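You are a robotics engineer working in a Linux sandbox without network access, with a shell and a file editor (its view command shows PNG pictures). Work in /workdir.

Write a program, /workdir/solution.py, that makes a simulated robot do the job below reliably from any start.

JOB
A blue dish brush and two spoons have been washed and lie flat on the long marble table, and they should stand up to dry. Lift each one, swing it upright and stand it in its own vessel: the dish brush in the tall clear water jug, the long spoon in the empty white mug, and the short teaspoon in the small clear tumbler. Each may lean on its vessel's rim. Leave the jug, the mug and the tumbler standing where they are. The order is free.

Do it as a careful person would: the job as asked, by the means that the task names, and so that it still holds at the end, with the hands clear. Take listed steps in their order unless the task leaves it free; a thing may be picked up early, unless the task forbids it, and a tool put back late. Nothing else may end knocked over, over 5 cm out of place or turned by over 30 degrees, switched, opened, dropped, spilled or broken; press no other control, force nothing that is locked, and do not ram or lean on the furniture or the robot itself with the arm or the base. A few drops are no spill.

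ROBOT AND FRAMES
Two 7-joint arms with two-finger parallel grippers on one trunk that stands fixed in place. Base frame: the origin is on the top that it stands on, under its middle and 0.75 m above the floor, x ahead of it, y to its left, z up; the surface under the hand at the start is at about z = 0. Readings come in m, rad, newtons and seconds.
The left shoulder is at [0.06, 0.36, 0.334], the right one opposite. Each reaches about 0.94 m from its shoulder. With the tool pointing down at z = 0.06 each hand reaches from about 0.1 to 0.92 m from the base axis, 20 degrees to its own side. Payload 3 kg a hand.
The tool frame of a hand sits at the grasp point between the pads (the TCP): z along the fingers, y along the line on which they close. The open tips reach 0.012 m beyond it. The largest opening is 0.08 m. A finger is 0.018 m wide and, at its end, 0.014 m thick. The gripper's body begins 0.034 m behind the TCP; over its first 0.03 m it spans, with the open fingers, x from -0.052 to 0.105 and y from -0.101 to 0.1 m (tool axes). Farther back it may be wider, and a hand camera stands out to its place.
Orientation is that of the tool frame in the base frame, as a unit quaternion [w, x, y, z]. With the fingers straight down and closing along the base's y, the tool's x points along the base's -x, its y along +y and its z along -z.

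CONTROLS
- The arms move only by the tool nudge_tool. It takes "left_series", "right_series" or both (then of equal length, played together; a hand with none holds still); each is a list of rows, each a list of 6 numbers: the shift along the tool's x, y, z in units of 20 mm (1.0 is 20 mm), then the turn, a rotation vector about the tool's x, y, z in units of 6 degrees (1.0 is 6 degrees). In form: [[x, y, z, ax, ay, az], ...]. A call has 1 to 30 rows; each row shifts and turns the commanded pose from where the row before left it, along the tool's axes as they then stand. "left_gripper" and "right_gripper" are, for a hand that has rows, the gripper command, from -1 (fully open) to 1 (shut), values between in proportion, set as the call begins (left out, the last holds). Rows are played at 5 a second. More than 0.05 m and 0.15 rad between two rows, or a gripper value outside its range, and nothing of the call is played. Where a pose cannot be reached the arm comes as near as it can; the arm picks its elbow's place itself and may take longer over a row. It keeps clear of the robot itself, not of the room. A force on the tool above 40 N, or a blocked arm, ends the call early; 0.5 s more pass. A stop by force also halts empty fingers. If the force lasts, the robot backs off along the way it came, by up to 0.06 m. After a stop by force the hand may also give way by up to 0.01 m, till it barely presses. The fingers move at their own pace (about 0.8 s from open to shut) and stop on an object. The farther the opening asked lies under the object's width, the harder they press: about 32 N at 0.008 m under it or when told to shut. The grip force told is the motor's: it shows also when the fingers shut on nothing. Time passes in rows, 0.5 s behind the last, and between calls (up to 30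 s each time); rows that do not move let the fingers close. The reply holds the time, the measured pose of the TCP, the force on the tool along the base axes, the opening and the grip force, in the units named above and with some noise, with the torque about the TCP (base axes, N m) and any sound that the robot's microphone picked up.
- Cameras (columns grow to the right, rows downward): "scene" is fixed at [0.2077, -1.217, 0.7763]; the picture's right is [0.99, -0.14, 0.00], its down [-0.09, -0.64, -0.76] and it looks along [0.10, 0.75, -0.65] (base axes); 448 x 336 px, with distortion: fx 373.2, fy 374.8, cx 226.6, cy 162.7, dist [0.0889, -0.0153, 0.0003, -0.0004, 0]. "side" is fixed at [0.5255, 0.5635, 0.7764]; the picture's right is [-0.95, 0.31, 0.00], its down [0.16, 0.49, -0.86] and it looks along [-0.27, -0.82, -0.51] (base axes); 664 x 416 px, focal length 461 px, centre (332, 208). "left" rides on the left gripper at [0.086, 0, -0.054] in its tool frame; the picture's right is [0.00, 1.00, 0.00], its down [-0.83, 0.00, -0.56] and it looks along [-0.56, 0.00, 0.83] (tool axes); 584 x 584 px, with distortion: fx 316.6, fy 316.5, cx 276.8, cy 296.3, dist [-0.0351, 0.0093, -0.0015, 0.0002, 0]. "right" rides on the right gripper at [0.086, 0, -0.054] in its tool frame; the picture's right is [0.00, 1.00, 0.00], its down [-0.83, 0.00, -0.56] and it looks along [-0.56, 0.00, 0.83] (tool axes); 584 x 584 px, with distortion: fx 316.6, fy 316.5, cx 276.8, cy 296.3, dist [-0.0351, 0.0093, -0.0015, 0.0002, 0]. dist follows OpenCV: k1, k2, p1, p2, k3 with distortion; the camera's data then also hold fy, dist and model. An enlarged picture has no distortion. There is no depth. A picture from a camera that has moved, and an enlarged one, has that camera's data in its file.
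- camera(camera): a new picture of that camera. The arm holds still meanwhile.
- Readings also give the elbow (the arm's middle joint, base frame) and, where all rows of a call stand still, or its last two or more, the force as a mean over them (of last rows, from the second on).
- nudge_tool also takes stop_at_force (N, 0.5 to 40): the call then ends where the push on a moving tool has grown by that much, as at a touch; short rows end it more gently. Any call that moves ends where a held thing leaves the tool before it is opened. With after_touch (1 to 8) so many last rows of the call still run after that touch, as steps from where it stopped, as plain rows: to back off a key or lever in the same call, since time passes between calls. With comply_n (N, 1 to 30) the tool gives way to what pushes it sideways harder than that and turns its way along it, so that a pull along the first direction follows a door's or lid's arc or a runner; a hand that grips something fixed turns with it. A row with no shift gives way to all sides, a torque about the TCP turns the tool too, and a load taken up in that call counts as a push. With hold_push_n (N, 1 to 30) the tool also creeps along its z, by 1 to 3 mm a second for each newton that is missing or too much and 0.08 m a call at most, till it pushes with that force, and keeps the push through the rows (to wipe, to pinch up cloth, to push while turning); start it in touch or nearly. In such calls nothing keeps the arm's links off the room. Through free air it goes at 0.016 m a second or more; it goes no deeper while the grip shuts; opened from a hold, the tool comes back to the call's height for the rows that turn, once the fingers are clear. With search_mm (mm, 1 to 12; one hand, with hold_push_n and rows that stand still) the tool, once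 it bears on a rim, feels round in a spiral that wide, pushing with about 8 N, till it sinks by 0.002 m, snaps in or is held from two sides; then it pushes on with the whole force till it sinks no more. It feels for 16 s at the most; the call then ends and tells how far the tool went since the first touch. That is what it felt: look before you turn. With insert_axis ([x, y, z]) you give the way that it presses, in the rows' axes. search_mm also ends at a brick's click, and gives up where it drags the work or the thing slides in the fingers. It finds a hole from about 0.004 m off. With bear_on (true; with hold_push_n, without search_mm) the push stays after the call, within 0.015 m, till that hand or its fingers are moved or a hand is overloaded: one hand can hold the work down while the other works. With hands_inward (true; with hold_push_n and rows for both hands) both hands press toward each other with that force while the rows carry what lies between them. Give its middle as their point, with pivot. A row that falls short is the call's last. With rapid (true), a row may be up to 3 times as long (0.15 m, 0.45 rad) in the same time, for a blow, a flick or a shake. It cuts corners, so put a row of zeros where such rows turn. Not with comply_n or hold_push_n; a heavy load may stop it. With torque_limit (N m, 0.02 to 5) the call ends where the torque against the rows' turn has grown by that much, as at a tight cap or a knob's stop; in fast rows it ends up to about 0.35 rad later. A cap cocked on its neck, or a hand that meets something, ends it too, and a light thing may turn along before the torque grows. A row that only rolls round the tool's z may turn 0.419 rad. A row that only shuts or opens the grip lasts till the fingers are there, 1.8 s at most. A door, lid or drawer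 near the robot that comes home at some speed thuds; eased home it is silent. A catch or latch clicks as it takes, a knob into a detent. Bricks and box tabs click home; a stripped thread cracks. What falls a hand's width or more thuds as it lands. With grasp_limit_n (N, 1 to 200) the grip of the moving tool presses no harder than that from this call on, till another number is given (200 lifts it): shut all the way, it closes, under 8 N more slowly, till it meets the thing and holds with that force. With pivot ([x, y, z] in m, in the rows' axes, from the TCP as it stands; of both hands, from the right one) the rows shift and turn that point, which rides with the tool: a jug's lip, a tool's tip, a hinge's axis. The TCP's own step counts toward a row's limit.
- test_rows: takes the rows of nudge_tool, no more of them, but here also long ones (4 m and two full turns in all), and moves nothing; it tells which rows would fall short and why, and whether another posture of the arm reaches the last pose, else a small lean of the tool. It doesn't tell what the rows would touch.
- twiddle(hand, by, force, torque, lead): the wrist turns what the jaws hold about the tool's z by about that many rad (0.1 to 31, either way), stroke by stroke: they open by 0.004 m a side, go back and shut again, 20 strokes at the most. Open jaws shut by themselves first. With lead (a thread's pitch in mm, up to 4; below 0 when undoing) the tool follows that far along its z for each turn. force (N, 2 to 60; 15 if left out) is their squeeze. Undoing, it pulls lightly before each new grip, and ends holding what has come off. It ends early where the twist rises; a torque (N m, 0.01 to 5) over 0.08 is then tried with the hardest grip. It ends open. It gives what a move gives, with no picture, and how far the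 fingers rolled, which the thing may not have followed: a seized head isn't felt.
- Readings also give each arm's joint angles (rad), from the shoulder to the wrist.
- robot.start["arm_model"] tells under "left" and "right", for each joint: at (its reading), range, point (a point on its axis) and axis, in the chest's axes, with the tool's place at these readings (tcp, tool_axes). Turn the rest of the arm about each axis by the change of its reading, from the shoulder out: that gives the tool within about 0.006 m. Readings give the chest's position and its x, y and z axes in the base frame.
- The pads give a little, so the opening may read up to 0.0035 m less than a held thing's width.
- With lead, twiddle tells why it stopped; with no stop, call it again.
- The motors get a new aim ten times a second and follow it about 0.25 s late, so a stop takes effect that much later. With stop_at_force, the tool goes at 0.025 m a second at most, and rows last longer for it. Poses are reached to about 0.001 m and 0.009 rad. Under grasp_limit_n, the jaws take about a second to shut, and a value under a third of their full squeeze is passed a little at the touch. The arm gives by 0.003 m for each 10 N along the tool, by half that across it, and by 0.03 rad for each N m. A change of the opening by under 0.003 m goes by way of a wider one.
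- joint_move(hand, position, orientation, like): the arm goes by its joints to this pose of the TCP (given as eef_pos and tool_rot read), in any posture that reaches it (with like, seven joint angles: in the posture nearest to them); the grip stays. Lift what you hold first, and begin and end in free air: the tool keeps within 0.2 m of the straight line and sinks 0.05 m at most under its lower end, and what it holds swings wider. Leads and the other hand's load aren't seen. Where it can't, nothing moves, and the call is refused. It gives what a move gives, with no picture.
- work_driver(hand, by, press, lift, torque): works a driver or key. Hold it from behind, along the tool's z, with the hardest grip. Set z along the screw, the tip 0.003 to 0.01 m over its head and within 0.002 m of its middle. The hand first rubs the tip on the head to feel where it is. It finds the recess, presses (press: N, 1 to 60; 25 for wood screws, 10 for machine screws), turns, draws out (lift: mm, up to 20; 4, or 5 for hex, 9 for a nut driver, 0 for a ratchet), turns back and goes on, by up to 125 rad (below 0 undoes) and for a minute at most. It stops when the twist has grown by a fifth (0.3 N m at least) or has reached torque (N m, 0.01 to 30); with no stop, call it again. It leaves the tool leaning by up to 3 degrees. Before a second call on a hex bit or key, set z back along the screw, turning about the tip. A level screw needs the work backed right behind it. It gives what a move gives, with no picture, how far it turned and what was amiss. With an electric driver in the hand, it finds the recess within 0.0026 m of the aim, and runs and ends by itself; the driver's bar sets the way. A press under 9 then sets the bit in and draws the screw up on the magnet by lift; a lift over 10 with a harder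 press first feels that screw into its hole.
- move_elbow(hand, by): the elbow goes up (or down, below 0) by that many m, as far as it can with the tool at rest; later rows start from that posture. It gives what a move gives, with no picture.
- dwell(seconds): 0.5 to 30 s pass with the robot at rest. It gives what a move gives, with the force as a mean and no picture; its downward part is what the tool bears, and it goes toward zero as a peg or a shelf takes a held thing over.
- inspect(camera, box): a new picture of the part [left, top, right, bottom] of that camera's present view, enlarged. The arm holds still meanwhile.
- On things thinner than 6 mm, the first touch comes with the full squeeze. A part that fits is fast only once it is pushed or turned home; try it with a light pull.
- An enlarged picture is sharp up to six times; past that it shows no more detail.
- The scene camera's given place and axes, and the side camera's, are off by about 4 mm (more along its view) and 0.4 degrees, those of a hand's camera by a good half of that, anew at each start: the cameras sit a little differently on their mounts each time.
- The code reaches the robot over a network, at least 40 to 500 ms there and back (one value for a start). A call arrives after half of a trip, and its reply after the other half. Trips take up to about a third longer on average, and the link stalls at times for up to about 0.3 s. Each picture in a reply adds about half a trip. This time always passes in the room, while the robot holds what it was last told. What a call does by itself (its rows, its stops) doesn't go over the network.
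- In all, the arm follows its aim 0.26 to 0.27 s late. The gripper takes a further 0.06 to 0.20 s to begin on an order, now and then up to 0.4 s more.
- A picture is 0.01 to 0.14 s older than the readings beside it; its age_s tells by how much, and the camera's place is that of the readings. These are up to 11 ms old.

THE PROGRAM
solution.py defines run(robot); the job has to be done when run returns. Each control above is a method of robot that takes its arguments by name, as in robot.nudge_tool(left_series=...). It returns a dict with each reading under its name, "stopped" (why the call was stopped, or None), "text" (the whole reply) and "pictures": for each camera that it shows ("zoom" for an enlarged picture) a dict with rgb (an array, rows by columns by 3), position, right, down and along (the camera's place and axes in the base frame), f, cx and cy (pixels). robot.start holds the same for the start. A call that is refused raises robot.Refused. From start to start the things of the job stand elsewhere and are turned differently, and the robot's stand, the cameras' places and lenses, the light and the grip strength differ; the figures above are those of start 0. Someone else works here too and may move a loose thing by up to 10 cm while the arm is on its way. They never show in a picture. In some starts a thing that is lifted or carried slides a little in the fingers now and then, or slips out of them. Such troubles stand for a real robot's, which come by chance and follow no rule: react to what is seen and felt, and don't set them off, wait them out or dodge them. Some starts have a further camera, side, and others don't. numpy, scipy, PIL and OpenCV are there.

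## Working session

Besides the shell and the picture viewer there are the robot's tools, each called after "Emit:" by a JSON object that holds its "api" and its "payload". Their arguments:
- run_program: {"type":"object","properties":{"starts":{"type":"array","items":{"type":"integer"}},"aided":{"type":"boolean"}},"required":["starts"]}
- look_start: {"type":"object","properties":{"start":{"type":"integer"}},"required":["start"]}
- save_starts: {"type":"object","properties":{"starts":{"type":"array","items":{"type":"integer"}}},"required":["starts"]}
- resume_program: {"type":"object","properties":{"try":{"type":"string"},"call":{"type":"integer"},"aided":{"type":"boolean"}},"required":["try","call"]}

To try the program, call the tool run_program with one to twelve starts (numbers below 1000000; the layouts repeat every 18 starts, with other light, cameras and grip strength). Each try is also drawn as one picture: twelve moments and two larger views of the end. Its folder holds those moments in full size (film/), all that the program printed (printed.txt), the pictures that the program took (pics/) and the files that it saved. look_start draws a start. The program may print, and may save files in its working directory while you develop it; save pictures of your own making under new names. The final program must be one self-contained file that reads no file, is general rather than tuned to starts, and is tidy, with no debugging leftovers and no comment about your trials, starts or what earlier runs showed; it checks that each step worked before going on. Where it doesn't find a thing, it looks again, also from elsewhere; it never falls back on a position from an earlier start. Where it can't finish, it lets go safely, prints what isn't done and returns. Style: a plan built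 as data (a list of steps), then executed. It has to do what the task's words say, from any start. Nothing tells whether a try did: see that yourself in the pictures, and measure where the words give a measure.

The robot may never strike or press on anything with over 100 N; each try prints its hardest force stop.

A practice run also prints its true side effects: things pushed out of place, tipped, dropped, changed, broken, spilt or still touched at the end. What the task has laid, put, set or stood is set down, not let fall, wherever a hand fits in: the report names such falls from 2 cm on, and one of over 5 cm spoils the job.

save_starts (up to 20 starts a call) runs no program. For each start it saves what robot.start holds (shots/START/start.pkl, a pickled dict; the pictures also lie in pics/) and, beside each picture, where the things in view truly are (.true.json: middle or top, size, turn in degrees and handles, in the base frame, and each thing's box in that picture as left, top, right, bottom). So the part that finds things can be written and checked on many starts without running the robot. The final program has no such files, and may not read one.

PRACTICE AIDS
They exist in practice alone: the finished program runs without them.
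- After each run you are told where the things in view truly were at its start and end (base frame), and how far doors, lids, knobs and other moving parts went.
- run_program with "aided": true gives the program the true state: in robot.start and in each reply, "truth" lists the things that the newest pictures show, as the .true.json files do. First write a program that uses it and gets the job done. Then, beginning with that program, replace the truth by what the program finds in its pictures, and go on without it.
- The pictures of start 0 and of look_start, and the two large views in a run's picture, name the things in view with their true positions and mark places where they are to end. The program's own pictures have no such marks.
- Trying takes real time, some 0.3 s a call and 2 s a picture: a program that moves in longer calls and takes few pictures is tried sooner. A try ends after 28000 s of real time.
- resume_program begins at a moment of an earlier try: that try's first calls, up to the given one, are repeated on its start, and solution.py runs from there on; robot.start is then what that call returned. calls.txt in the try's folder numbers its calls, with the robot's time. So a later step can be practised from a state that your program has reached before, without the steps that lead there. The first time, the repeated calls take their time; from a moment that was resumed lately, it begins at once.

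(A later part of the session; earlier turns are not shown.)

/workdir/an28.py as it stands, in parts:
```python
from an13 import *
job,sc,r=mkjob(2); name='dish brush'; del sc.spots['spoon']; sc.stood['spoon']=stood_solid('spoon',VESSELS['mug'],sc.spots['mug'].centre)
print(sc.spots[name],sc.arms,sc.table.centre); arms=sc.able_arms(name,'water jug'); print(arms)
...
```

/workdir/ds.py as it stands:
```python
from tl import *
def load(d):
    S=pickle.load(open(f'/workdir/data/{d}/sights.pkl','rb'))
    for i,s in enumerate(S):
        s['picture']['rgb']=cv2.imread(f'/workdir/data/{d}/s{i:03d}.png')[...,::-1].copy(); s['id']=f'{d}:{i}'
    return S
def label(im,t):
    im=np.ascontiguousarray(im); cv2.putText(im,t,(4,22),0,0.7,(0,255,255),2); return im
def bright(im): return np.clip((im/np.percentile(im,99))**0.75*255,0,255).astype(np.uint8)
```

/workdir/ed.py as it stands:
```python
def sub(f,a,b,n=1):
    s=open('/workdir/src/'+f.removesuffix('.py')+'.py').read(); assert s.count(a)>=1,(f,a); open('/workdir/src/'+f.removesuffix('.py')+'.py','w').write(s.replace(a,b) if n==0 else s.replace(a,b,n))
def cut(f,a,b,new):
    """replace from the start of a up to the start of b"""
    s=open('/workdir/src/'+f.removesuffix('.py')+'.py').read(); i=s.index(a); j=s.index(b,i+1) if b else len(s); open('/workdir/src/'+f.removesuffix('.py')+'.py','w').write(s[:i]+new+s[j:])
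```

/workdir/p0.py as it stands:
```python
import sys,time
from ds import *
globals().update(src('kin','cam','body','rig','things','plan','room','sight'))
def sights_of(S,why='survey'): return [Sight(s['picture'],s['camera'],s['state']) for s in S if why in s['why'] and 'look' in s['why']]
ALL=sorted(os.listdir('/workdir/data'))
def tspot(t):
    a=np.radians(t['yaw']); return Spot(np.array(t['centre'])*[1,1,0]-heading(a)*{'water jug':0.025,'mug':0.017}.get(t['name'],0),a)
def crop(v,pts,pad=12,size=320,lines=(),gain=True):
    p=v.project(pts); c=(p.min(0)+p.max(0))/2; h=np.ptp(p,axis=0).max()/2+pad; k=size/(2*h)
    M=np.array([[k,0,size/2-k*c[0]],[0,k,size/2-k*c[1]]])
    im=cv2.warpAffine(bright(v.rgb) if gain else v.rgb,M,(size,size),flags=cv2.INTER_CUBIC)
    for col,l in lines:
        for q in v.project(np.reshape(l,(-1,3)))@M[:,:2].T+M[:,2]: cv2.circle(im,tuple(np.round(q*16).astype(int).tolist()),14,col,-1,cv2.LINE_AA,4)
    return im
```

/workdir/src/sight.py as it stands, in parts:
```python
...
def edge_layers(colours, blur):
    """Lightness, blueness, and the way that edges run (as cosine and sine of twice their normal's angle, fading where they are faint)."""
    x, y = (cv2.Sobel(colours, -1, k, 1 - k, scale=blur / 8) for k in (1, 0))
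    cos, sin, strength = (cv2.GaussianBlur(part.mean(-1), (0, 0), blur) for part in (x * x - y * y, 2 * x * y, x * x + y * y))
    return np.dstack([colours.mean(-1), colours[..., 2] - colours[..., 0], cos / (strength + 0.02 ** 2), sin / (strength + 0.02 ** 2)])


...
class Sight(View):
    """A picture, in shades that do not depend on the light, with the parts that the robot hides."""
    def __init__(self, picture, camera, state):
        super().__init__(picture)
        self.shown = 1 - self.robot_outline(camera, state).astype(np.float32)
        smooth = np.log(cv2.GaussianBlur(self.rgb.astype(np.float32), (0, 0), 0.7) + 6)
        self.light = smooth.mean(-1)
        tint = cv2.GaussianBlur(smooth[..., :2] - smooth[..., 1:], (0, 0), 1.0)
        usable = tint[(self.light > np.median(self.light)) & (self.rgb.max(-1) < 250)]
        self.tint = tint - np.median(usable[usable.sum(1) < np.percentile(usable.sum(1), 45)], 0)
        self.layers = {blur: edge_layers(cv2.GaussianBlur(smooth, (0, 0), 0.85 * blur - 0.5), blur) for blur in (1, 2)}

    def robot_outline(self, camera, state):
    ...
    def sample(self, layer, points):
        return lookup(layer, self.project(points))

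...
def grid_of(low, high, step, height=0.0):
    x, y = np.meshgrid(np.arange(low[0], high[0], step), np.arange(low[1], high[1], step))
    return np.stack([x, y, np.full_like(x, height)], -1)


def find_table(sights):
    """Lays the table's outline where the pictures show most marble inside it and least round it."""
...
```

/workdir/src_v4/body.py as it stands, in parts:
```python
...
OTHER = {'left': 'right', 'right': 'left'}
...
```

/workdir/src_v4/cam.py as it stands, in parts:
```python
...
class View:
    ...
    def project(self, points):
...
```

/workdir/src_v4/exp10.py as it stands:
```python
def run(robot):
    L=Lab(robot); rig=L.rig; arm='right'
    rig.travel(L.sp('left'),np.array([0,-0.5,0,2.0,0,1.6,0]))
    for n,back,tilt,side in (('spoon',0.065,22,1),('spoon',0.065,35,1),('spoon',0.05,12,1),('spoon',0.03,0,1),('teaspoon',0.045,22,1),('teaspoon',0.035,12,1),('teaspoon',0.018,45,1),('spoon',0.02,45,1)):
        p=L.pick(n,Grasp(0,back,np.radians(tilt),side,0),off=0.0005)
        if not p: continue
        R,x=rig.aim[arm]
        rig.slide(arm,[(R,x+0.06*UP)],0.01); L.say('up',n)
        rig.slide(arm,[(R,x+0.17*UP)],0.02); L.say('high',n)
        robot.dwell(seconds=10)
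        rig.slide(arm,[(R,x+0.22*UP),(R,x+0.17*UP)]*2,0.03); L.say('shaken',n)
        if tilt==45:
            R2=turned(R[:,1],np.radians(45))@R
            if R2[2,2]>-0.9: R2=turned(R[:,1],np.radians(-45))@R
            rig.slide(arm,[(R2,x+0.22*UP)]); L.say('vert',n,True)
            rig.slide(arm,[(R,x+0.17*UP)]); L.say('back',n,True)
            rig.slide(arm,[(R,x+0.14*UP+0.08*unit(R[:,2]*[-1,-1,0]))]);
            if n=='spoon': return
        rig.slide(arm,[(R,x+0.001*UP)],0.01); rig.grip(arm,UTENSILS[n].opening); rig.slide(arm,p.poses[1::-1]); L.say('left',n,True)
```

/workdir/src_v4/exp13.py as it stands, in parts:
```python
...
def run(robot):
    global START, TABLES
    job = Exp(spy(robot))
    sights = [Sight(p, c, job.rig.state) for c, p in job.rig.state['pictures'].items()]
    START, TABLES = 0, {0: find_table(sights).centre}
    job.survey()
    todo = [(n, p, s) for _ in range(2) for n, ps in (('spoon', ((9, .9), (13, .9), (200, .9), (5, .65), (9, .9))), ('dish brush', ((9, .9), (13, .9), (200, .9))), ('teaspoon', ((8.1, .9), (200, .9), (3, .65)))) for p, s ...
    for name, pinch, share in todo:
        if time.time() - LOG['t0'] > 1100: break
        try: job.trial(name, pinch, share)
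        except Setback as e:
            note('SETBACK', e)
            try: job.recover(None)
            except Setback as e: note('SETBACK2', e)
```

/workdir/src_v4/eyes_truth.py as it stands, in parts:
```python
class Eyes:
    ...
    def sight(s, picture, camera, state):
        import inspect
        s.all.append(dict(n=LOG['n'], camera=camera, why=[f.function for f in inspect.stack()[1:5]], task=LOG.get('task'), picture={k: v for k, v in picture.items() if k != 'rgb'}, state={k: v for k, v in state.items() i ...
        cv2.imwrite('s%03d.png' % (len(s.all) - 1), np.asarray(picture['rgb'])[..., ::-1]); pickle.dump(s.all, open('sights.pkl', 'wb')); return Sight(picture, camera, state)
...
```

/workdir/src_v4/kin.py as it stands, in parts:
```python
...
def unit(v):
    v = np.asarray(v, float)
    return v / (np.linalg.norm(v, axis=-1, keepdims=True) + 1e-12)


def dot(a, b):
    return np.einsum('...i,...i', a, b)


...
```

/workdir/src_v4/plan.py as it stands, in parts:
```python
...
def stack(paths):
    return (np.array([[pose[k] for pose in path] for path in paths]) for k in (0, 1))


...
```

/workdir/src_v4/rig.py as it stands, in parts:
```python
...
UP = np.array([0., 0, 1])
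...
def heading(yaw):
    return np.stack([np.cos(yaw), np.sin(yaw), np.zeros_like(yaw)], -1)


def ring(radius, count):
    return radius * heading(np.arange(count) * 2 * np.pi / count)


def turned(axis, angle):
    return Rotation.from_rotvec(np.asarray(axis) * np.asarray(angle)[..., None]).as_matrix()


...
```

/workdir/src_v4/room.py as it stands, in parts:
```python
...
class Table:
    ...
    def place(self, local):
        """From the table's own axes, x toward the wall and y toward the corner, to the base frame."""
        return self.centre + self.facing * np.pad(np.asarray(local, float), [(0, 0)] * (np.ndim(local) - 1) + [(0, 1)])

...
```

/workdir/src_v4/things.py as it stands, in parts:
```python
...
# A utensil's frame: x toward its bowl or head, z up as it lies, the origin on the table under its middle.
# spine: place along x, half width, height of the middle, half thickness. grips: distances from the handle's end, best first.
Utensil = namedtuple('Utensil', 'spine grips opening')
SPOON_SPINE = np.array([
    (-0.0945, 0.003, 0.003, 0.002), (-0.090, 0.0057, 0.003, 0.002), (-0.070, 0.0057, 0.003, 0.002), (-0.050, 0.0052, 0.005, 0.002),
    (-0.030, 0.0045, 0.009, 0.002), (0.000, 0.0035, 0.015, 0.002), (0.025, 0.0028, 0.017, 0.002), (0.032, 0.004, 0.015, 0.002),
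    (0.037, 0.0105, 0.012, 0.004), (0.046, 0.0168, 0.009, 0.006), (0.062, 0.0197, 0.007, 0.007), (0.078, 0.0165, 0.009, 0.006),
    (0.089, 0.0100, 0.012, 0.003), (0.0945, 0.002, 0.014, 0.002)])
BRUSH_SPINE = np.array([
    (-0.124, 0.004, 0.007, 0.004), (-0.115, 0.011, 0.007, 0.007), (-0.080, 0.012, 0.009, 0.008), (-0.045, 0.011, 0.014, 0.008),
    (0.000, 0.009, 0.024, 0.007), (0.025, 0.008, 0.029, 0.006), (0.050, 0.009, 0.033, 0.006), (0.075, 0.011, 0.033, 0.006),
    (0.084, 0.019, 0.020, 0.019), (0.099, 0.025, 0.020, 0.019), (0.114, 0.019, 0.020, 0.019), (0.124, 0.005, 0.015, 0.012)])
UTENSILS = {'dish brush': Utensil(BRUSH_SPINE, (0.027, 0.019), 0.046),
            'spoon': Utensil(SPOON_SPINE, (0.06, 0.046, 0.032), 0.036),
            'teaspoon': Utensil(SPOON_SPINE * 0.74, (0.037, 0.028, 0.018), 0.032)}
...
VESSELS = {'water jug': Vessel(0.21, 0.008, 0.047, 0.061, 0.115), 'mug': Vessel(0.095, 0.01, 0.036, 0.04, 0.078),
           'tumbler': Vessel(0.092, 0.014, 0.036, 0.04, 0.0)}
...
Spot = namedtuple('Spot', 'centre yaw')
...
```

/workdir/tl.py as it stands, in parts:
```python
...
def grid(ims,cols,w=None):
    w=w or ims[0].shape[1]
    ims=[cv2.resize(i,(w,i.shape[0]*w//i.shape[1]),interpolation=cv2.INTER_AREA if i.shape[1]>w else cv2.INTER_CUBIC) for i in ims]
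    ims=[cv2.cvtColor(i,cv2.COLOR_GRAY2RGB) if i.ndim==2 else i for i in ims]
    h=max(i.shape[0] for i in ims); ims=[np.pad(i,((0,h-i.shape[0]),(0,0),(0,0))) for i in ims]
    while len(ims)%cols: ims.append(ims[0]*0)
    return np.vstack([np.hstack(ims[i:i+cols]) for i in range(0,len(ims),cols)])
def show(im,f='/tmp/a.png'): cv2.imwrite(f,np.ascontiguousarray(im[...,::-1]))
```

View /tmp/a.png

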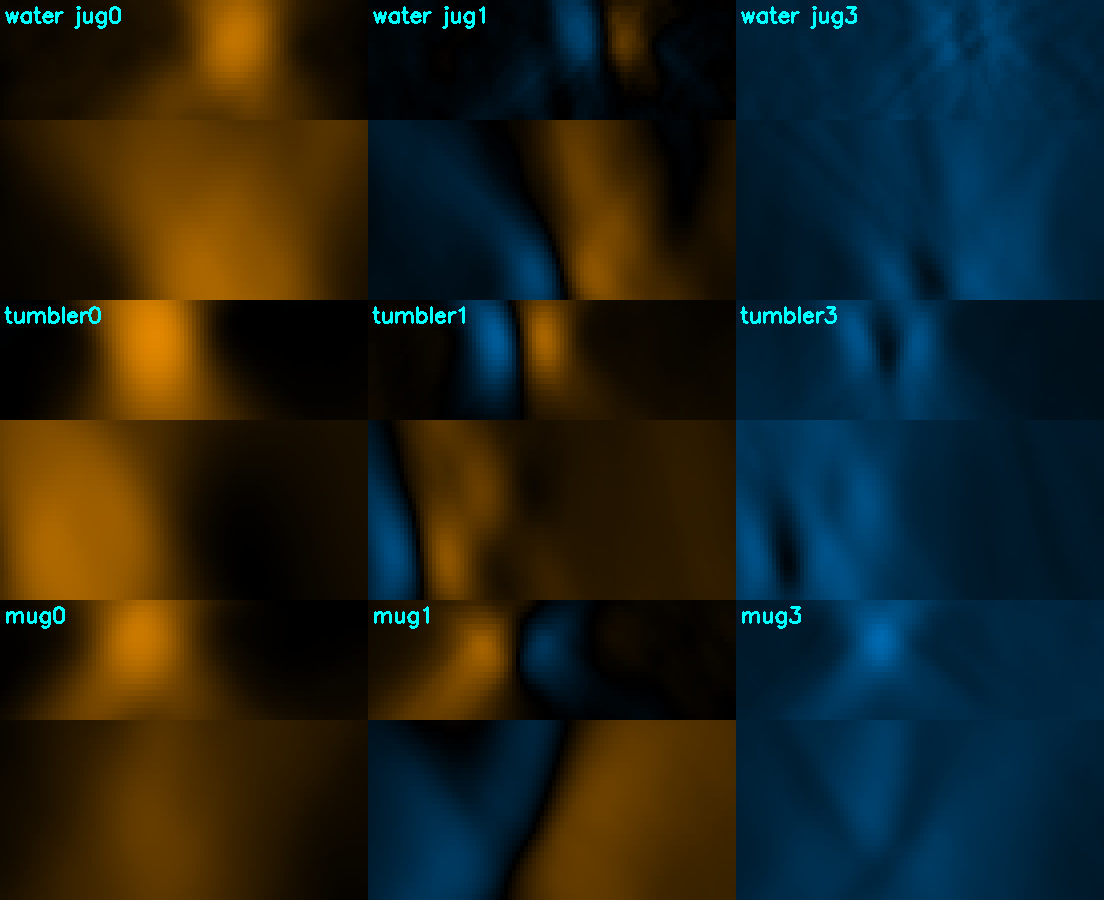

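```bash
cd /workdir; cat > src/shapes.py <<'E'


# ---------------------------------------------------------------- how the things look
# Kinds of edge, as mixtures of the cues: runs this way, faintly darker inside, much darker inside, dark line, bluer inside.
STEEL, BLUE, GLASS, SHADED, GLAZE = np.array([(0.55, 0, 0.45, 0, 0), (0.45, 0, 0.1, 0, 0.45), (0.45, 0, 0, 0.55, 0), (0.55, 0.45, 0, 0, 0), (0.8, -0.2, 0, 0, 0)])
# Rings that show on a vessel: radius, height, kind, and how far a spout stands out opposite the handle.
RINGS = {'water jug': ((0.049, 0.209, GLASS, 0.014), (0.044, 0.0, GLASS, 0)), 'tumbler': ((0.039, 0.091, GLASS, 0), (0.0262, 0.003, GLASS, 0)),
         'mug': ((0.0345, 0.093, SHADED, 0), (0.04, 0.093, GLAZE, 0))}


def edges_of(name, eyes):
    """The starts, ends and kinds of the pieces of a thing's edges, as seen from each of these points of its own frame."""
    if name in VESSELS:
        angle = np.linspace(0, 2 * np.pi, 33)
        spout = np.clip(1 - np.abs(angle - np.pi) / 0.75, 0, 1)[:, None] ** 1.5
        rings = np.array([(radius + out * spout) * heading(angle) + height * UP for radius, height, _, out in RINGS[name]])
        return rings[:, :-1].reshape(1, -1, 3), rings[:, 1:].reshape(1, -1, 3), np.repeat([ring[2] for ring in RINGS[name]], 32, 0)
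    spine = UTENSILS[name].spine
    x, wide, middle, thick, waist = np.insert(spine, range(1, len(spine)), (spine[1:] + spine[:-1]) / 2, 0).T
    line = np.c_[x, 0 * x, waist]
    right = unit(np.cross(np.gradient(line, axis=0), eyes[:, None] - line))
    sides = []
    for out in (right, -right):
        radii = np.stack(np.broadcast_arrays(0, wide, np.abs(middle + np.sign(out[..., 2]) * thick - waist)), -1)
        sides.append(line + radii * unit(radii * out))
    corners = np.concatenate([sides[0], sides[1][:, ::-1]], 1)
    return corners, np.roll(corners, -1, 1), np.tile(BLUE if name == 'dish brush' else STEEL, (corners.shape[1], 1))


def placed(points, rot, pos):
    return points @ np.swapaxes(rot, 1, 2) + pos[:, None]


def agreement(sight, name, rot, pos, counted=None):
    """For each of these poses of a thing: how much the picture speaks for it, and the share of its edges that are in view."""
    starts, ends, kinds = edges_of(name, ((sight.eye - pos)[:, None] @ rot)[:, 0])
    starts = placed(starts, rot, pos)
    cues, shown = sight.cues(starts, placed(ends, rot, pos))
    shown = shown * (counted(starts) if counted else 1)
    return ((dot(cues, kinds) - 0.2) * shown).mean(1), shown.mean(1)


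def climb(merit, best, spread, rng, rounds=6, count=120):
    """The values near these with the highest merit."""
    cloud = best + spread * rng.normal(size=(2 * count, len(best)))
    for _ in range(rounds):
        cloud = np.vstack([best, cloud])
        elite = cloud[np.argsort(-merit(cloud))[:count // 8]]
        best, mixing = elite[0], rng.normal(size=(count, len(elite))) / len(elite) ** 0.5
        cloud = (best + elite.mean(0)) / 2 + mixing @ (elite - elite.mean(0)) + 0.05 * spread * rng.normal(size=(count, len(best)))
    return best
E
python3 - <<'E'
from ed import *
cut('things','# spine: place','Utensil =','''# spine: place along x, half width, height of the middle, half thickness, height where it is widest.
# grips: distances from the handle's end, best first.
''')
cut('things','SPOON_SPINE = ','UTENSILS =','''SPOON_SPINE = np.array([
    (-94.5, 3, 3, 2, 3), (-90, 5.7, 3, 2, 3), (-70, 5.7, 3, 2, 3), (-50, 5.2, 5, 2, 5), (-30, 4.5, 9, 2, 9), (0, 3.5, 15, 2, 15),
    (25, 2.8, 17, 2, 17), (32, 4, 15, 2, 15), (37, 10.5, 12, 4, 14), (46, 16.8, 9, 6, 14), (62, 19.7, 7, 7, 13), (78, 16.5, 9, 6, 14),
    (89, 10, 12, 3, 14), (94.5, 2, 14, 2, 14)]) / 1000
BRUSH_SPINE = np.array([
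    (-124, 4, 7, 4, 7), (-115, 11, 7, 7, 7), (-80, 12, 9, 8, 9), (-45, 11, 14, 8, 14), (0, 9, 24, 7, 24), (25, 8, 29, 6, 29),
    (50, 9, 33, 6, 33), (75, 11, 33, 6, 33), (84, 19, 20, 19, 28), (99, 25, 20, 19, 28), (114, 19, 20, 19, 28), (124, 5, 15, 12, 24)]) / 1000
''')
E
sed -i "s/'room','sight'))/'room','sight','shapes'))/" p0.py
cat >> p0.py <<'E'
rng=np.random.default_rng(0)
def poses(x): return turned(UP,x[:,2]),np.c_[x[:,:2],0*x[:,0]]
def fit1(v,name,sp,spread=(0.003,0.003,0.03)):
    x=climb(lambda x:agreement(v,name,*poses(x))[0],np.r_[sp.centre[:2],sp.yaw],np.array(spread),rng)
    return x,[a[0] for a in agreement(v,name,*poses(x[None]))]
def corners(v,name,rot,pos): return placed(edges_of(name,((v.eye-pos)[:,None]@rot)[:,0])[0],rot,pos)[0]
E
cat > p5.py <<'E'
from p0 import *
name=sys.argv[1]; ims=[]
for d in sys.argv[2:]:
    S=load(d); c=[s for s in S if s['task']==name and 'take' in s['why'] and 'lift' in s['why']]
    for s in c[-2:]:
        v=Sight(s['picture'],s['camera'],s['state']); sp=tspot(s['truth'][name]); x,a=fit1(v,name,sp)
        print(s['id'],x-np.r_[sp.centre[:2],sp.yaw],np.array(a))
        P=corners(v,name,*poses(x[None])); im=bright(v.rgb)
        for q in v.project(P): cv2.circle(im,tuple(np.round(q*16).astype(int).tolist()),16,(0,255,0),-1,cv2.LINE_AA,4)
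        ims.append(cv2.resize(im[:,197:357],None,fx=2,fy=2,interpolation=cv2.INTER_CUBIC))
show(grid(ims,4))
E
python3 p5.py spoon 028_54 028_39; cp /tmp/a.png /tmp/b.png; python3 p5.py 'dish brush' 028_54 028_39
```

```text
028_54:24 [ 0.002 -0.    -0.019] [0.518 0.907]
028_54:25 [ 0.002 -0.001  0.006] [0.353 0.833]
028_39:44 [-0.001  0.001  0.013] [0.602 0.941]
028_39:45 [ 0.     0.001 -0.011] [0.449 0.796]
028_54:34 [-0.002 -0.003 -0.009] [0.506 0.935]
028_54:35 [-0.002 -0.004 -0.004] [0.317 0.519]
028_39:24 [-0.004  0.001  0.012] [0.54  0.946]
028_39:25 [-0.004  0.001  0.015] [0.35 0.5 ]
```

View /tmp/b.png

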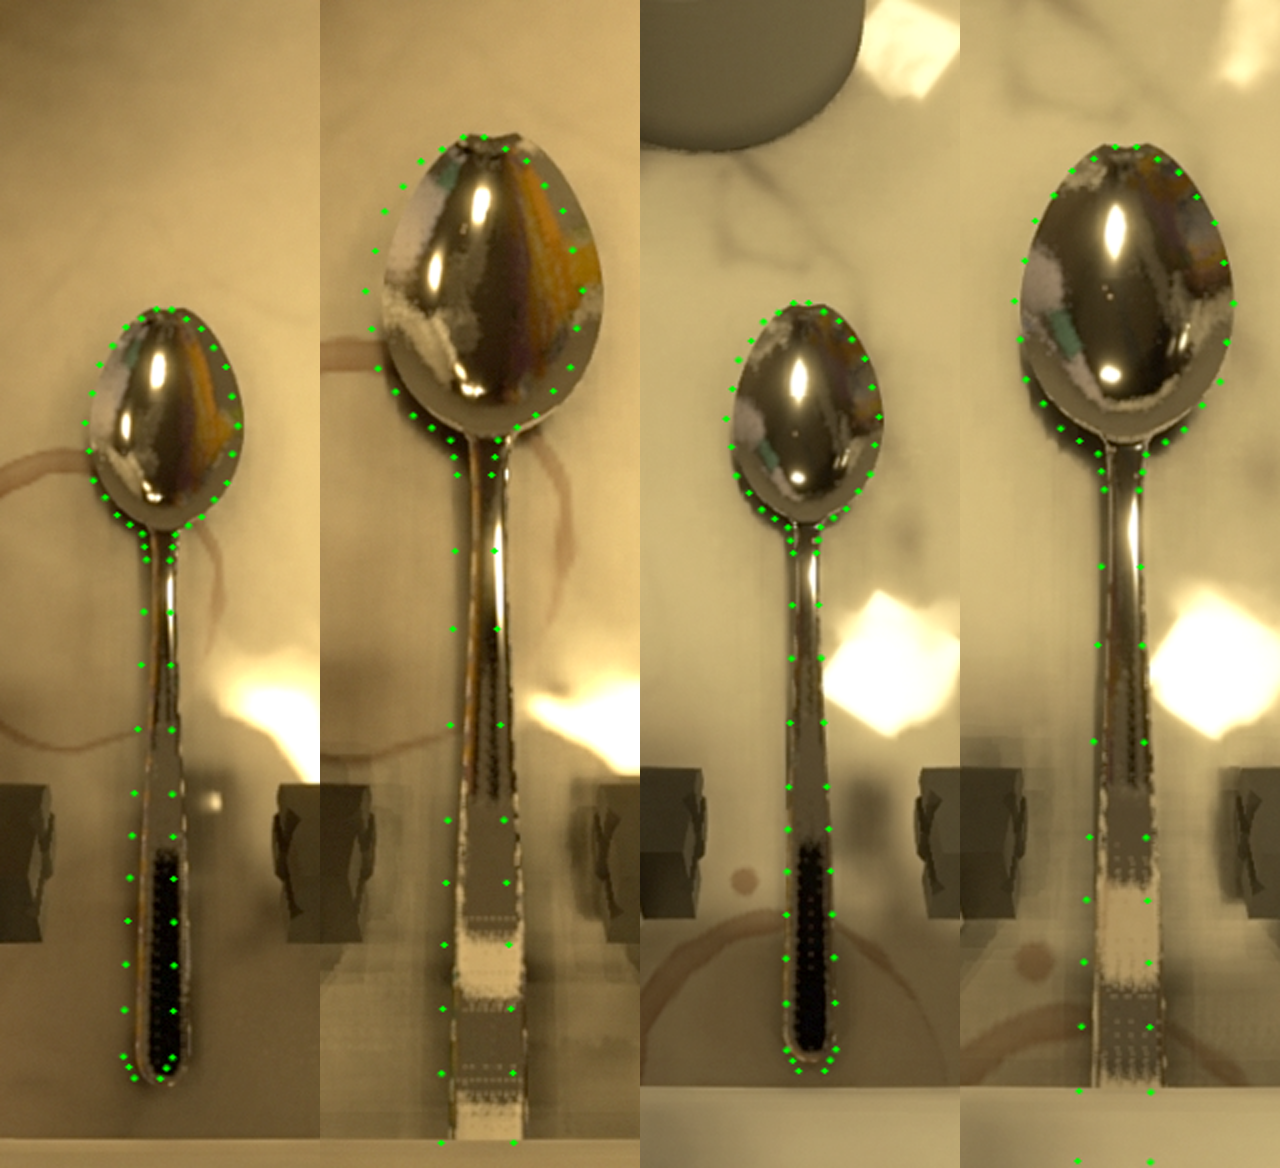

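View /tmp/a.png

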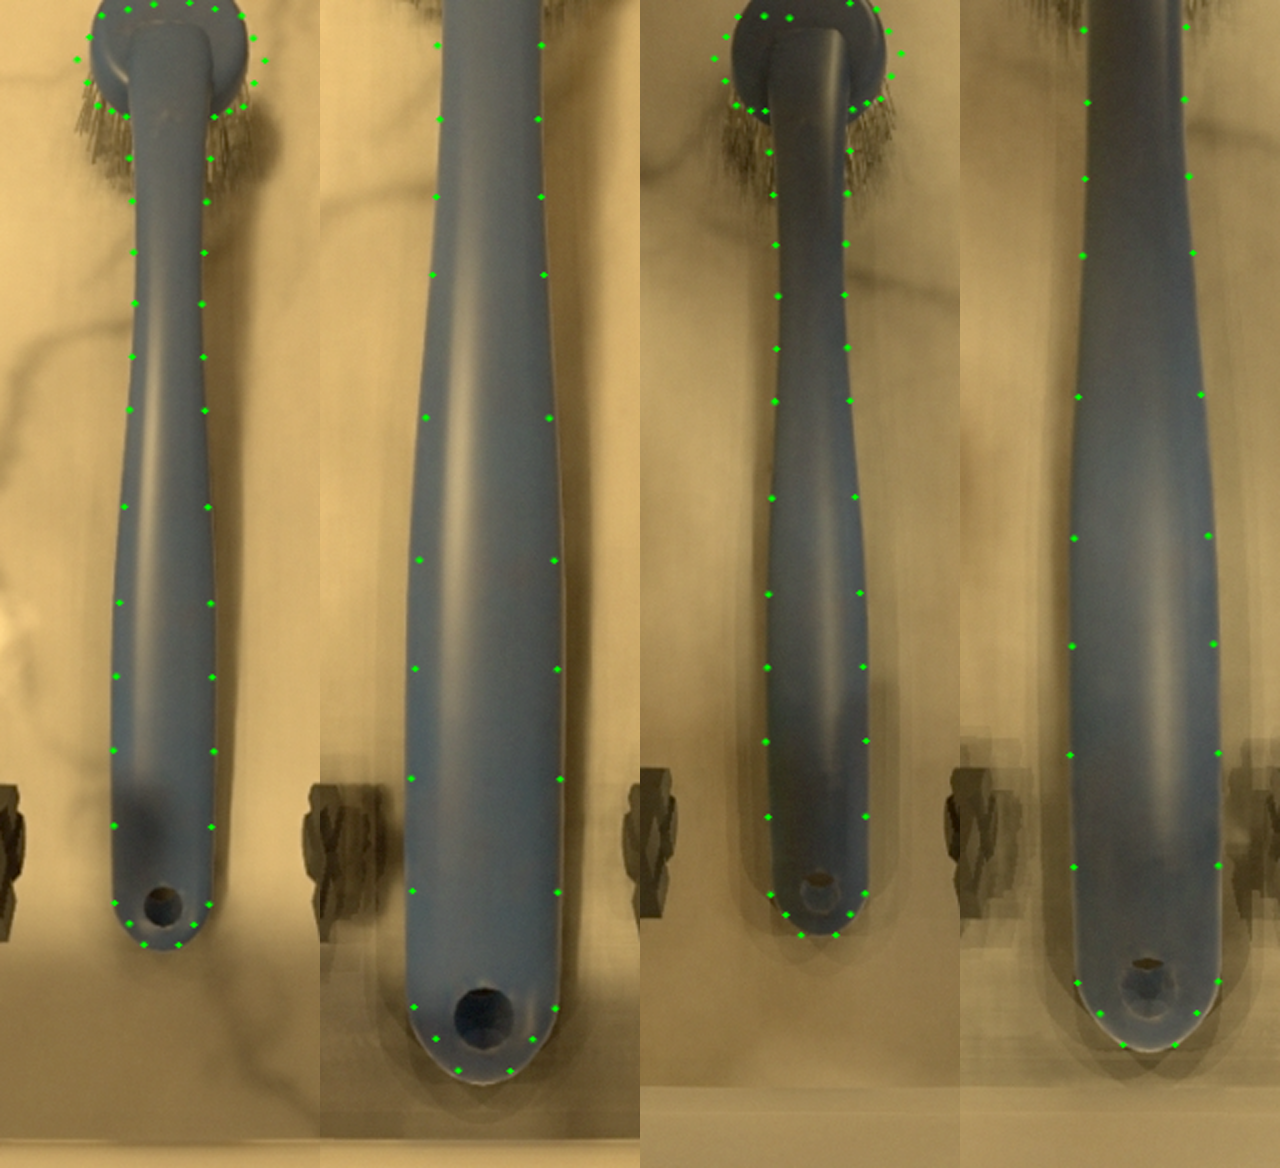

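```bash
cd /workdir; cat > p6.py <<'E'
# calibrate outline widths on close pictures
from p0 import *
import p0
name=sys.argv[1]; P=[]
STEEL[:]=(1,0,0,0,0)
for d in ALL:
    if not d.startswith('028'): continue
    S=load(d); c=[s for s in S if s['task']==name and 'take' in s['why'] and s['truth'][name]['tilt']<2]
    for s in c[-2:]:
        v=Sight(s['picture'],s['camera'],s['state']); sp=tspot(s['truth'][name])
        if v.sample(v.shown,sp.centre[None])[0]<0.5: continue
        v.layers[2]=edge_layers(cv2.GaussianBlur(np.log(v.rgb.astype(np.float32)+6),(0,0),0.9),1.2) if name!='dish brush' else v.layers[2]
        P.append([v,np.r_[sp.centre[:2],sp.yaw,0],np.r_[sp.centre[:2],sp.yaw,0]])
def ps(x): return turned(UP,x[:,2]),x[:,[0,1,3]]
sp=UTENSILS[name].spine; sig=np.array([0.002,0.002,0.015,0.0012])
def total(): return np.mean([agreement(v,name,*ps(x[None]))[0][0] for v,x,_ in P])
for it in range(4):
    for p in P: p[1]=climb(lambda x:agreement(p[0],name,*ps(x))[0]-0.004*(((x-p[2])/sig)**2).sum(1),p[1],sig/(1+it),rng)
    print(it,len(P),total(),'mean off',np.mean([np.r_[(x-t)[:2]@heading(t[2])[:2],(x-t)[3]] for _,x,t in P],0)*1000)
    for i in range(len(sp)):
        for k in (1,0):
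            if k==0 and 1<i<len(sp)-7+2*(name=='dish brush'): continue
            o=sp[i,k]; ds=np.array([0,-2,-1,-.5,-.2,.2,.5,1,2])/1000; sc=[]
            for dlt in ds: sp[i,k]=o+dlt; sc.append(total()-2*abs(dlt)*(0.1 if k else 0.3))
            sp[i,k]=o+ds[np.argmax(sc)]
print(np.round(sp*1000/(0.74 if name=='teaspoon' else 1),1).tolist())
E
(python3 p6.py spoon; python3 p6.py teaspoon) > /tmp/o1 2>&1 & python3 - <<'E' > /tmp/o2 2>&1
import re
s=open('/workdir/p6.py').read().replace("name=sys.argv[1]","name='dish brush'").replace("STEEL[:]=(1,0,0,0,0)","")
exec(s)
E
wait; cat /tmp/o1 /tmp/o2
```

```text
0 24 0.5376356678073012 mean off [1.413 0.02 ]
1 24 0.5622604866401634 mean off [ 1.416 -0.185]
2 24 0.5647746222944919 mean off [ 1.409 -0.257]
3 24 0.5652855447890239 mean off [ 1.409 -0.265]
[[-94.5, 3.7, 3.0, 2.0, 3.0], [-90.0, 5.3, 3.0, 2.0, 3.0], [-70.0, 5.5, 3.0, 2.0, 3.0], [-50.0, 5.2, 5.0, 2.0, 5.0], [-30.0, 4.7, 9.0, 2.0, 9.0], [0.0, 3.5, 15.0, 2.0, 15.0], [25.0, 2.8, 17.0, 2.0, 17.0], [32.2, 4.0, 15.0, 2.0, 15.0], [36.8, 10.5, 12.0, 4.0, 14.0], [46.0, 17.3, 9.0, 6.0, 14.0], [62.0, 20.6, 7.0, 7.0, 13.0], [78.0, 16.5, 9.0, 6.0, 14.0], [89.0, 11.0, 12.0, 3.0, 14.0], [94.3, 5.4, 14.0, 2.0, 14.0]]
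0 24 0.5466436581558608 mean off [1.009 0.233]
1 24 0.5677147515036046 mean off [1.009 0.014]
2 24 0.570963780166337 mean off [ 0.982 -0.173]
3 24 0.5718370063445918 mean off [ 0.977 -0.18 ]
[[-94.5, 3.8, 3.0, 2.0, 3.0], [-89.2, 6.2, 3.0, 2.0, 3.0], [-70.0, 5.4, 3.0, 2.0, 3.0], [-50.0, 5.2, 5.0, 2.0, 5.0], [-30.0, 4.5, 9.0, 2.0, 9.0], [0.0, 2.8, 15.0, 2.0, 15.0], [25.0, 2.8, 17.0, 2.0, 17.0], [32.5, 4.7, 15.0, 2.0, 15.0], [36.7, 10.5, 12.0, 4.0, 14.0], [46.0, 17.1, 9.0, 6.0, 14.0], [62.9, 20.2, 7.0, 7.0, 13.0], [78.0, 16.8, 9.0, 6.0, 14.0], [88.7, 10.7, 12.0, 3.0, 14.0], [93.8, 5.4, 14.0, 2.0, 14.0]]
0 24 0.41251913544869395 mean off [-2.318  0.128]
1 24 0.463002689412981 mean off [-2.07  -0.003]
2 24 0.46873024383157086 mean off [-1.944 -0.108]
3 24 0.4731520679781848 mean off [-1.946 -0.278]
[[-124.0, 7.7, 7.0, 4.0, 7.0], [-115.0, 12.0, 7.0, 7.0, 7.0], [-80.0, 12.5, 9.0, 8.0, 9.0], [-45.0, 12.2, 14.0, 8.0, 14.0], [0.0, 9.0, 24.0, 7.0, 24.0], [25.0, 7.8, 29.0, 6.0, 29.0], [50.0, 8.0, 33.0, 6.0, 33.0], [73.0, 10.5, 33.0, 6.0, 33.0], [84.4, 16.3, 20.0, 19.0, 28.0], [99.0, 21.5, 20.0, 19.0, 28.0], [113.6, 18.8, 20.0, 19.0, 28.0], [126.0, 13.0, 15.0, 12.0, 24.0]]
```

```bash
cd /workdir; python3 - <<'E'
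from ed import *
cut('things','SPOON_SPINE = ','UTENSILS =','''SPOON_SPINE = np.array([
    (-94.5, 3.5, 3, 2, 3), (-90, 5.6, 3, 2, 3), (-70, 5.5, 3, 2, 3), (-50, 5.2, 5, 2, 5), (-30, 4.6, 9, 2, 9), (0, 3.3, 15, 2, 15),
    (25, 2.8, 17, 2, 17), (32, 4, 15, 2, 15), (37, 10.5, 12, 4, 14), (46, 17.2, 9, 6, 14), (62, 20.4, 7, 7, 13), (78, 16.7, 9, 6, 14),
    (89, 10.8, 12, 3, 14), (94.5, 5.4, 14, 2, 14)]) / 1000
BRUSH_SPINE = np.array([
    (-126, 3, 7, 3, 7), (-123, 8.3, 7, 5, 7), (-115, 12, 7, 7, 7), (-80, 12.5, 9, 8, 9), (-45, 12.2, 14, 8, 14), (-22, 10.8, 19, 8, 19),
    (0, 9, 24, 7, 24), (25, 7.8, 29, 6, 29), (50, 8, 33, 6, 33), (76, 10.3, 33, 6, 33), (83, 15, 20, 19, 29), (99, 21.5, 20, 19, 29),
    (114, 17, 20, 19, 29), (122, 7, 16, 13, 29)]) / 1000
''')
sub('things','(0.027, 0.019)','(0.029, 0.021)')
sub('sight',"""        smooth = np.log(cv2.GaussianBlur(self.rgb.astype(np.float32), (0, 0), 0.7) + 6)
        self.light = smooth.mean(-1)
        tint = cv2.GaussianBlur(smooth[..., :2] - smooth[..., 1:], (0, 0), 1.0)
        usable = tint[(self.light > np.median(self.light)) & (self.rgb.max(-1) < 250)]
""","""        self.colours = np.log(cv2.GaussianBlur(self.rgb.astype(np.float32), (0, 0), 0.7) + 6)
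        self.layers = {blur: edge_layers(cv2.GaussianBlur(self.colours, (0, 0), 0.85 * blur - 0.5), blur) for blur in (1, 2)}
        light, tint = self.colours.mean(-1), cv2.GaussianBlur(self.colours[..., :2] - self.colours[..., 1:], (0, 0), 1.0)
        usable = tint[(light > np.median(light)) & (self.rgb.max(-1) < 250)]
""")
sub('sight',"""        self.layers = {blur: edge_layers(cv2.GaussianBlur(smooth, (0, 0), 0.85 * blur - 0.5), blur) for blur in (1, 2)}
""","")
E
cat > src/eyes.py <<'E'


# ---------------------------------------------------------------- finding the things
Match = namedtuple('Match', 'merit view spot')
CELL = 0.0025


def flat_edges(name, sights, cells):
    """The pictures laid on one level: the way that edges run there, and the way in which it gets lighter or less blue."""
    total, weights = 0, 0.02
    for sight in sights:
        far = np.linalg.norm(cells - sight.eye, axis=-1)
        weight = sight.sample(sight.shown, cells) * (0.3 * (sight.eye[2] - cells[..., 2]) / np.maximum(far, 0.3) / far) ** 2
        if weight.any():
            blur = 0.35 * CELL * sight.focal[0] / np.average(far, weights=weight)
            layers = edge_layers(sight.sample(cv2.GaussianBlur(sight.colours, (0, 0), blur), cells), 1)
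            shade = -layers[..., 1] if name == 'dish brush' else layers[..., 0]
            slope = np.dstack([cv2.Sobel(shade, -1, k, 1 - k, scale=1 / 8) for k in (1, 0)])
            slope /= np.sqrt(dot(slope, slope) + (0.1 if name in UTENSILS else 0.03) ** 2)[..., None]
            total, weights = total + weight[..., None] * np.dstack([layers[..., 2:], slope]), weights + weight
    return np.zeros((*cells.shape[:2], 4), np.float32) + np.float32(total / np.atleast_3d(weights))


def likely_spots(name, sights, low, high, allowed, count):
    """The spots within these bounds where the pictures, laid flat, are most like a thing's outline from above."""
    starts, ends, kinds = (part.reshape(-1, part.shape[-1])[:32 if name in VESSELS else None] for part in edges_of(name, 10 * UP[None]))
    reach = int(np.linalg.norm(starts[:, :2], axis=1).max() / CELL) + 2
    cells = grid_of(low - reach * CELL, high + reach * CELL, CELL, starts[:, 2].mean())
    edges, cells = flat_edges(name, sights, cells), cells[reach:-reach, reach:-reach] * [1, 1, 0]
    yaws = np.radians(np.arange(0, 360, {'mug': 360, 'tumbler': 360, 'water jug': 20}.get(name, 5)))
    scores = []
    for rot in turned(UP, yaws):
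        (x, y, _), (column, row, _) = unit((ends - starts) @ rot.T).T, np.round((starts + ends) / 2 @ rot.T / CELL + reach).astype(int).T
        outline = np.zeros((2 * reach + 1, 2 * reach + 1, 4), np.float32)
        np.add.at(outline, (row, column), np.c_[y * y - x * x, -2 * x * y, y, -x] * np.repeat(np.c_[kinds[:, 0], kinds[:, [1, 2, 4]].sum(1)], 2, 1))
        scores.append(cv2.matchTemplate(edges, outline, cv2.TM_CCORR))
    best, which = np.max(scores, 0) * allowed(cells), np.argmax(scores, 0)
    spots = []
    while len(spots) < count and best.max() > 0:
        at = np.unravel_index(best.argmax(), best.shape)
        spots.append(Spot(cells[at], yaws[which[at]]))
        best[(np.linalg.norm(cells - cells[at], axis=-1) < 0.03) & (np.cos(yaws[which] - yaws[which[at]]) > 0.9)] = 0
    return spots


def match(name, sights, spot, rng):
    """Fits a thing to each picture near this spot, as each camera is a little off, and takes the mean."""
    def rate(sight, values):
        return agreement(sight, name, turned(UP, values[:, 2]), values * [1, 1, 0])

    start, spread = np.r_[spot.centre[:2], spot.yaw], np.array([0.003, 0.003, {'water jug': 0.15}.get(name, 0.035)])
    fits = [(0, 1e-9, start)]
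    for sight in sights:
        if rate(sight, start[None])[1][0] > 0.05:
            values = climb(lambda values: rate(sight, values)[0] - 0.006 * (((values - start) / spread) ** 2).sum(1), start, spread, rng, 4, 80)
            near = 0.35 / max(np.linalg.norm(sight.eye - spot.centre), 0.25)
            fits.append((*(near * part[0] for part in rate(sight, values[None])), values))
    merits, views, values = zip(*fits)
    x, y, yaw = np.average(values, 0, np.maximum(merits, 1e-3) ** 2)
    return Match(sum(merits), sum(views), Spot(np.array([x, y, 0]), None if name in ('mug', 'tumbler') else yaw))
E
sed -i "s/'sight','shapes'))/'sight','shapes','eyes'))/" p0.py
cat > p7.py <<'E'
from p0 import *
for d in (sys.argv[2:] or ALL[int(sys.argv[1])::2]):
    S=load(d); ss=[s for s in S if 'survey' in s['why'] and s['camera'] in OTHER]
    V=[Sight(s['picture'],s['camera'],s['state']) for s in ss]; T=find_table(V+[Sight(s['picture'],s['camera'],s['state']) for s in S[:4] if s['camera'] not in OTHER])
    c=T.place(np.array([[-0.38,-0.7],[0.38,0.28]]))[:,:2]; out=[]; t0=time.time()
    for name in [*UTENSILS,*VESSELS]:
        tr=tspot(ss[-1]['truth'][name]) if name in ss[-1]['truth'] else tspot(S[-1]['truth'][name])
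        seeds=likely_spots(name,V,c.min(0),c.max(0),lambda cells:1,5)
        M=[match(name,V,s,rng) for s in seeds]
        ok=[np.linalg.norm(m.spot.centre-tr.centre)<0.012 and (name not in UTENSILS or np.cos(m.spot.yaw-tr.yaw)>0.98) for m in M]
        good=[(m,i) for i,(m,o) in enumerate(zip(M,ok)) if o]; bad=[m for m in M if np.linalg.norm(m.spot.centre-tr.centre)>0.06]
        b=max(bad,key=lambda m:m.merit,default=None)
        if good:
            m,i=max(good,key=lambda g:g[0].merit); e=np.linalg.norm(m.spot.centre-tr.centre)*1000
            txt='#%d %.2f/%.1f e%.0f'%(i,m.merit/m.view,m.view,e)+('' if m.spot.yaw is None else ',%.0f'%((np.degrees(m.spot.yaw-tr.yaw)+180)%360-180))
        else: m=match(name,V,tr,rng); txt='MISS(%.2f/%.1f)'%(m.merit/m.view,m.view)
        out.append('%s%s f%.2f/%.1f'%('!' if not good or max(M,key=lambda m:m.merit) is not m and not ok[np.argmax([m.merit for m in M])] else '',txt,b.merit/b.view,b.view))
    print(d,'|'.join('%-29s'%o for o in out),'%.0fs'%(time.time()-t0),flush=True)
E
export OMP_NUM_THREADS=1 OPENBLAS_NUM_THREADS=1; python3 p7.py 0 > /tmp/o1 2>&1 & python3 p7.py 1 > /tmp/o2 2>&1; wait; sort /tmp/o1 /tmp/o2
```

```text
                                                                                                                                                  ^^^^^^^
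                                                                                                                                                  ^^^^^^^
    out.append('%s%s f%.2f/%.1f'%('!' if not good or max(M,key=lambda m:m.merit) is not m and not ok[np.argmax([m.merit for m in M])] else '',txt,b.merit/b.view,b.view))
    out.append('%s%s f%.2f/%.1f'%('!' if not good or max(M,key=lambda m:m.merit) is not m and not ok[np.argmax([m.merit for m in M])] else '',txt,b.merit/b.view,b.view))
  File "/workdir/p7.py", line 17, in <module>
  File "/workdir/p7.py", line 17, in <module>
AttributeError: 'NoneType' object has no attribute 'merit'
AttributeError: 'NoneType' object has no attribute 'merit'
Traceback (most recent call last):
Traceback (most recent call last):
```

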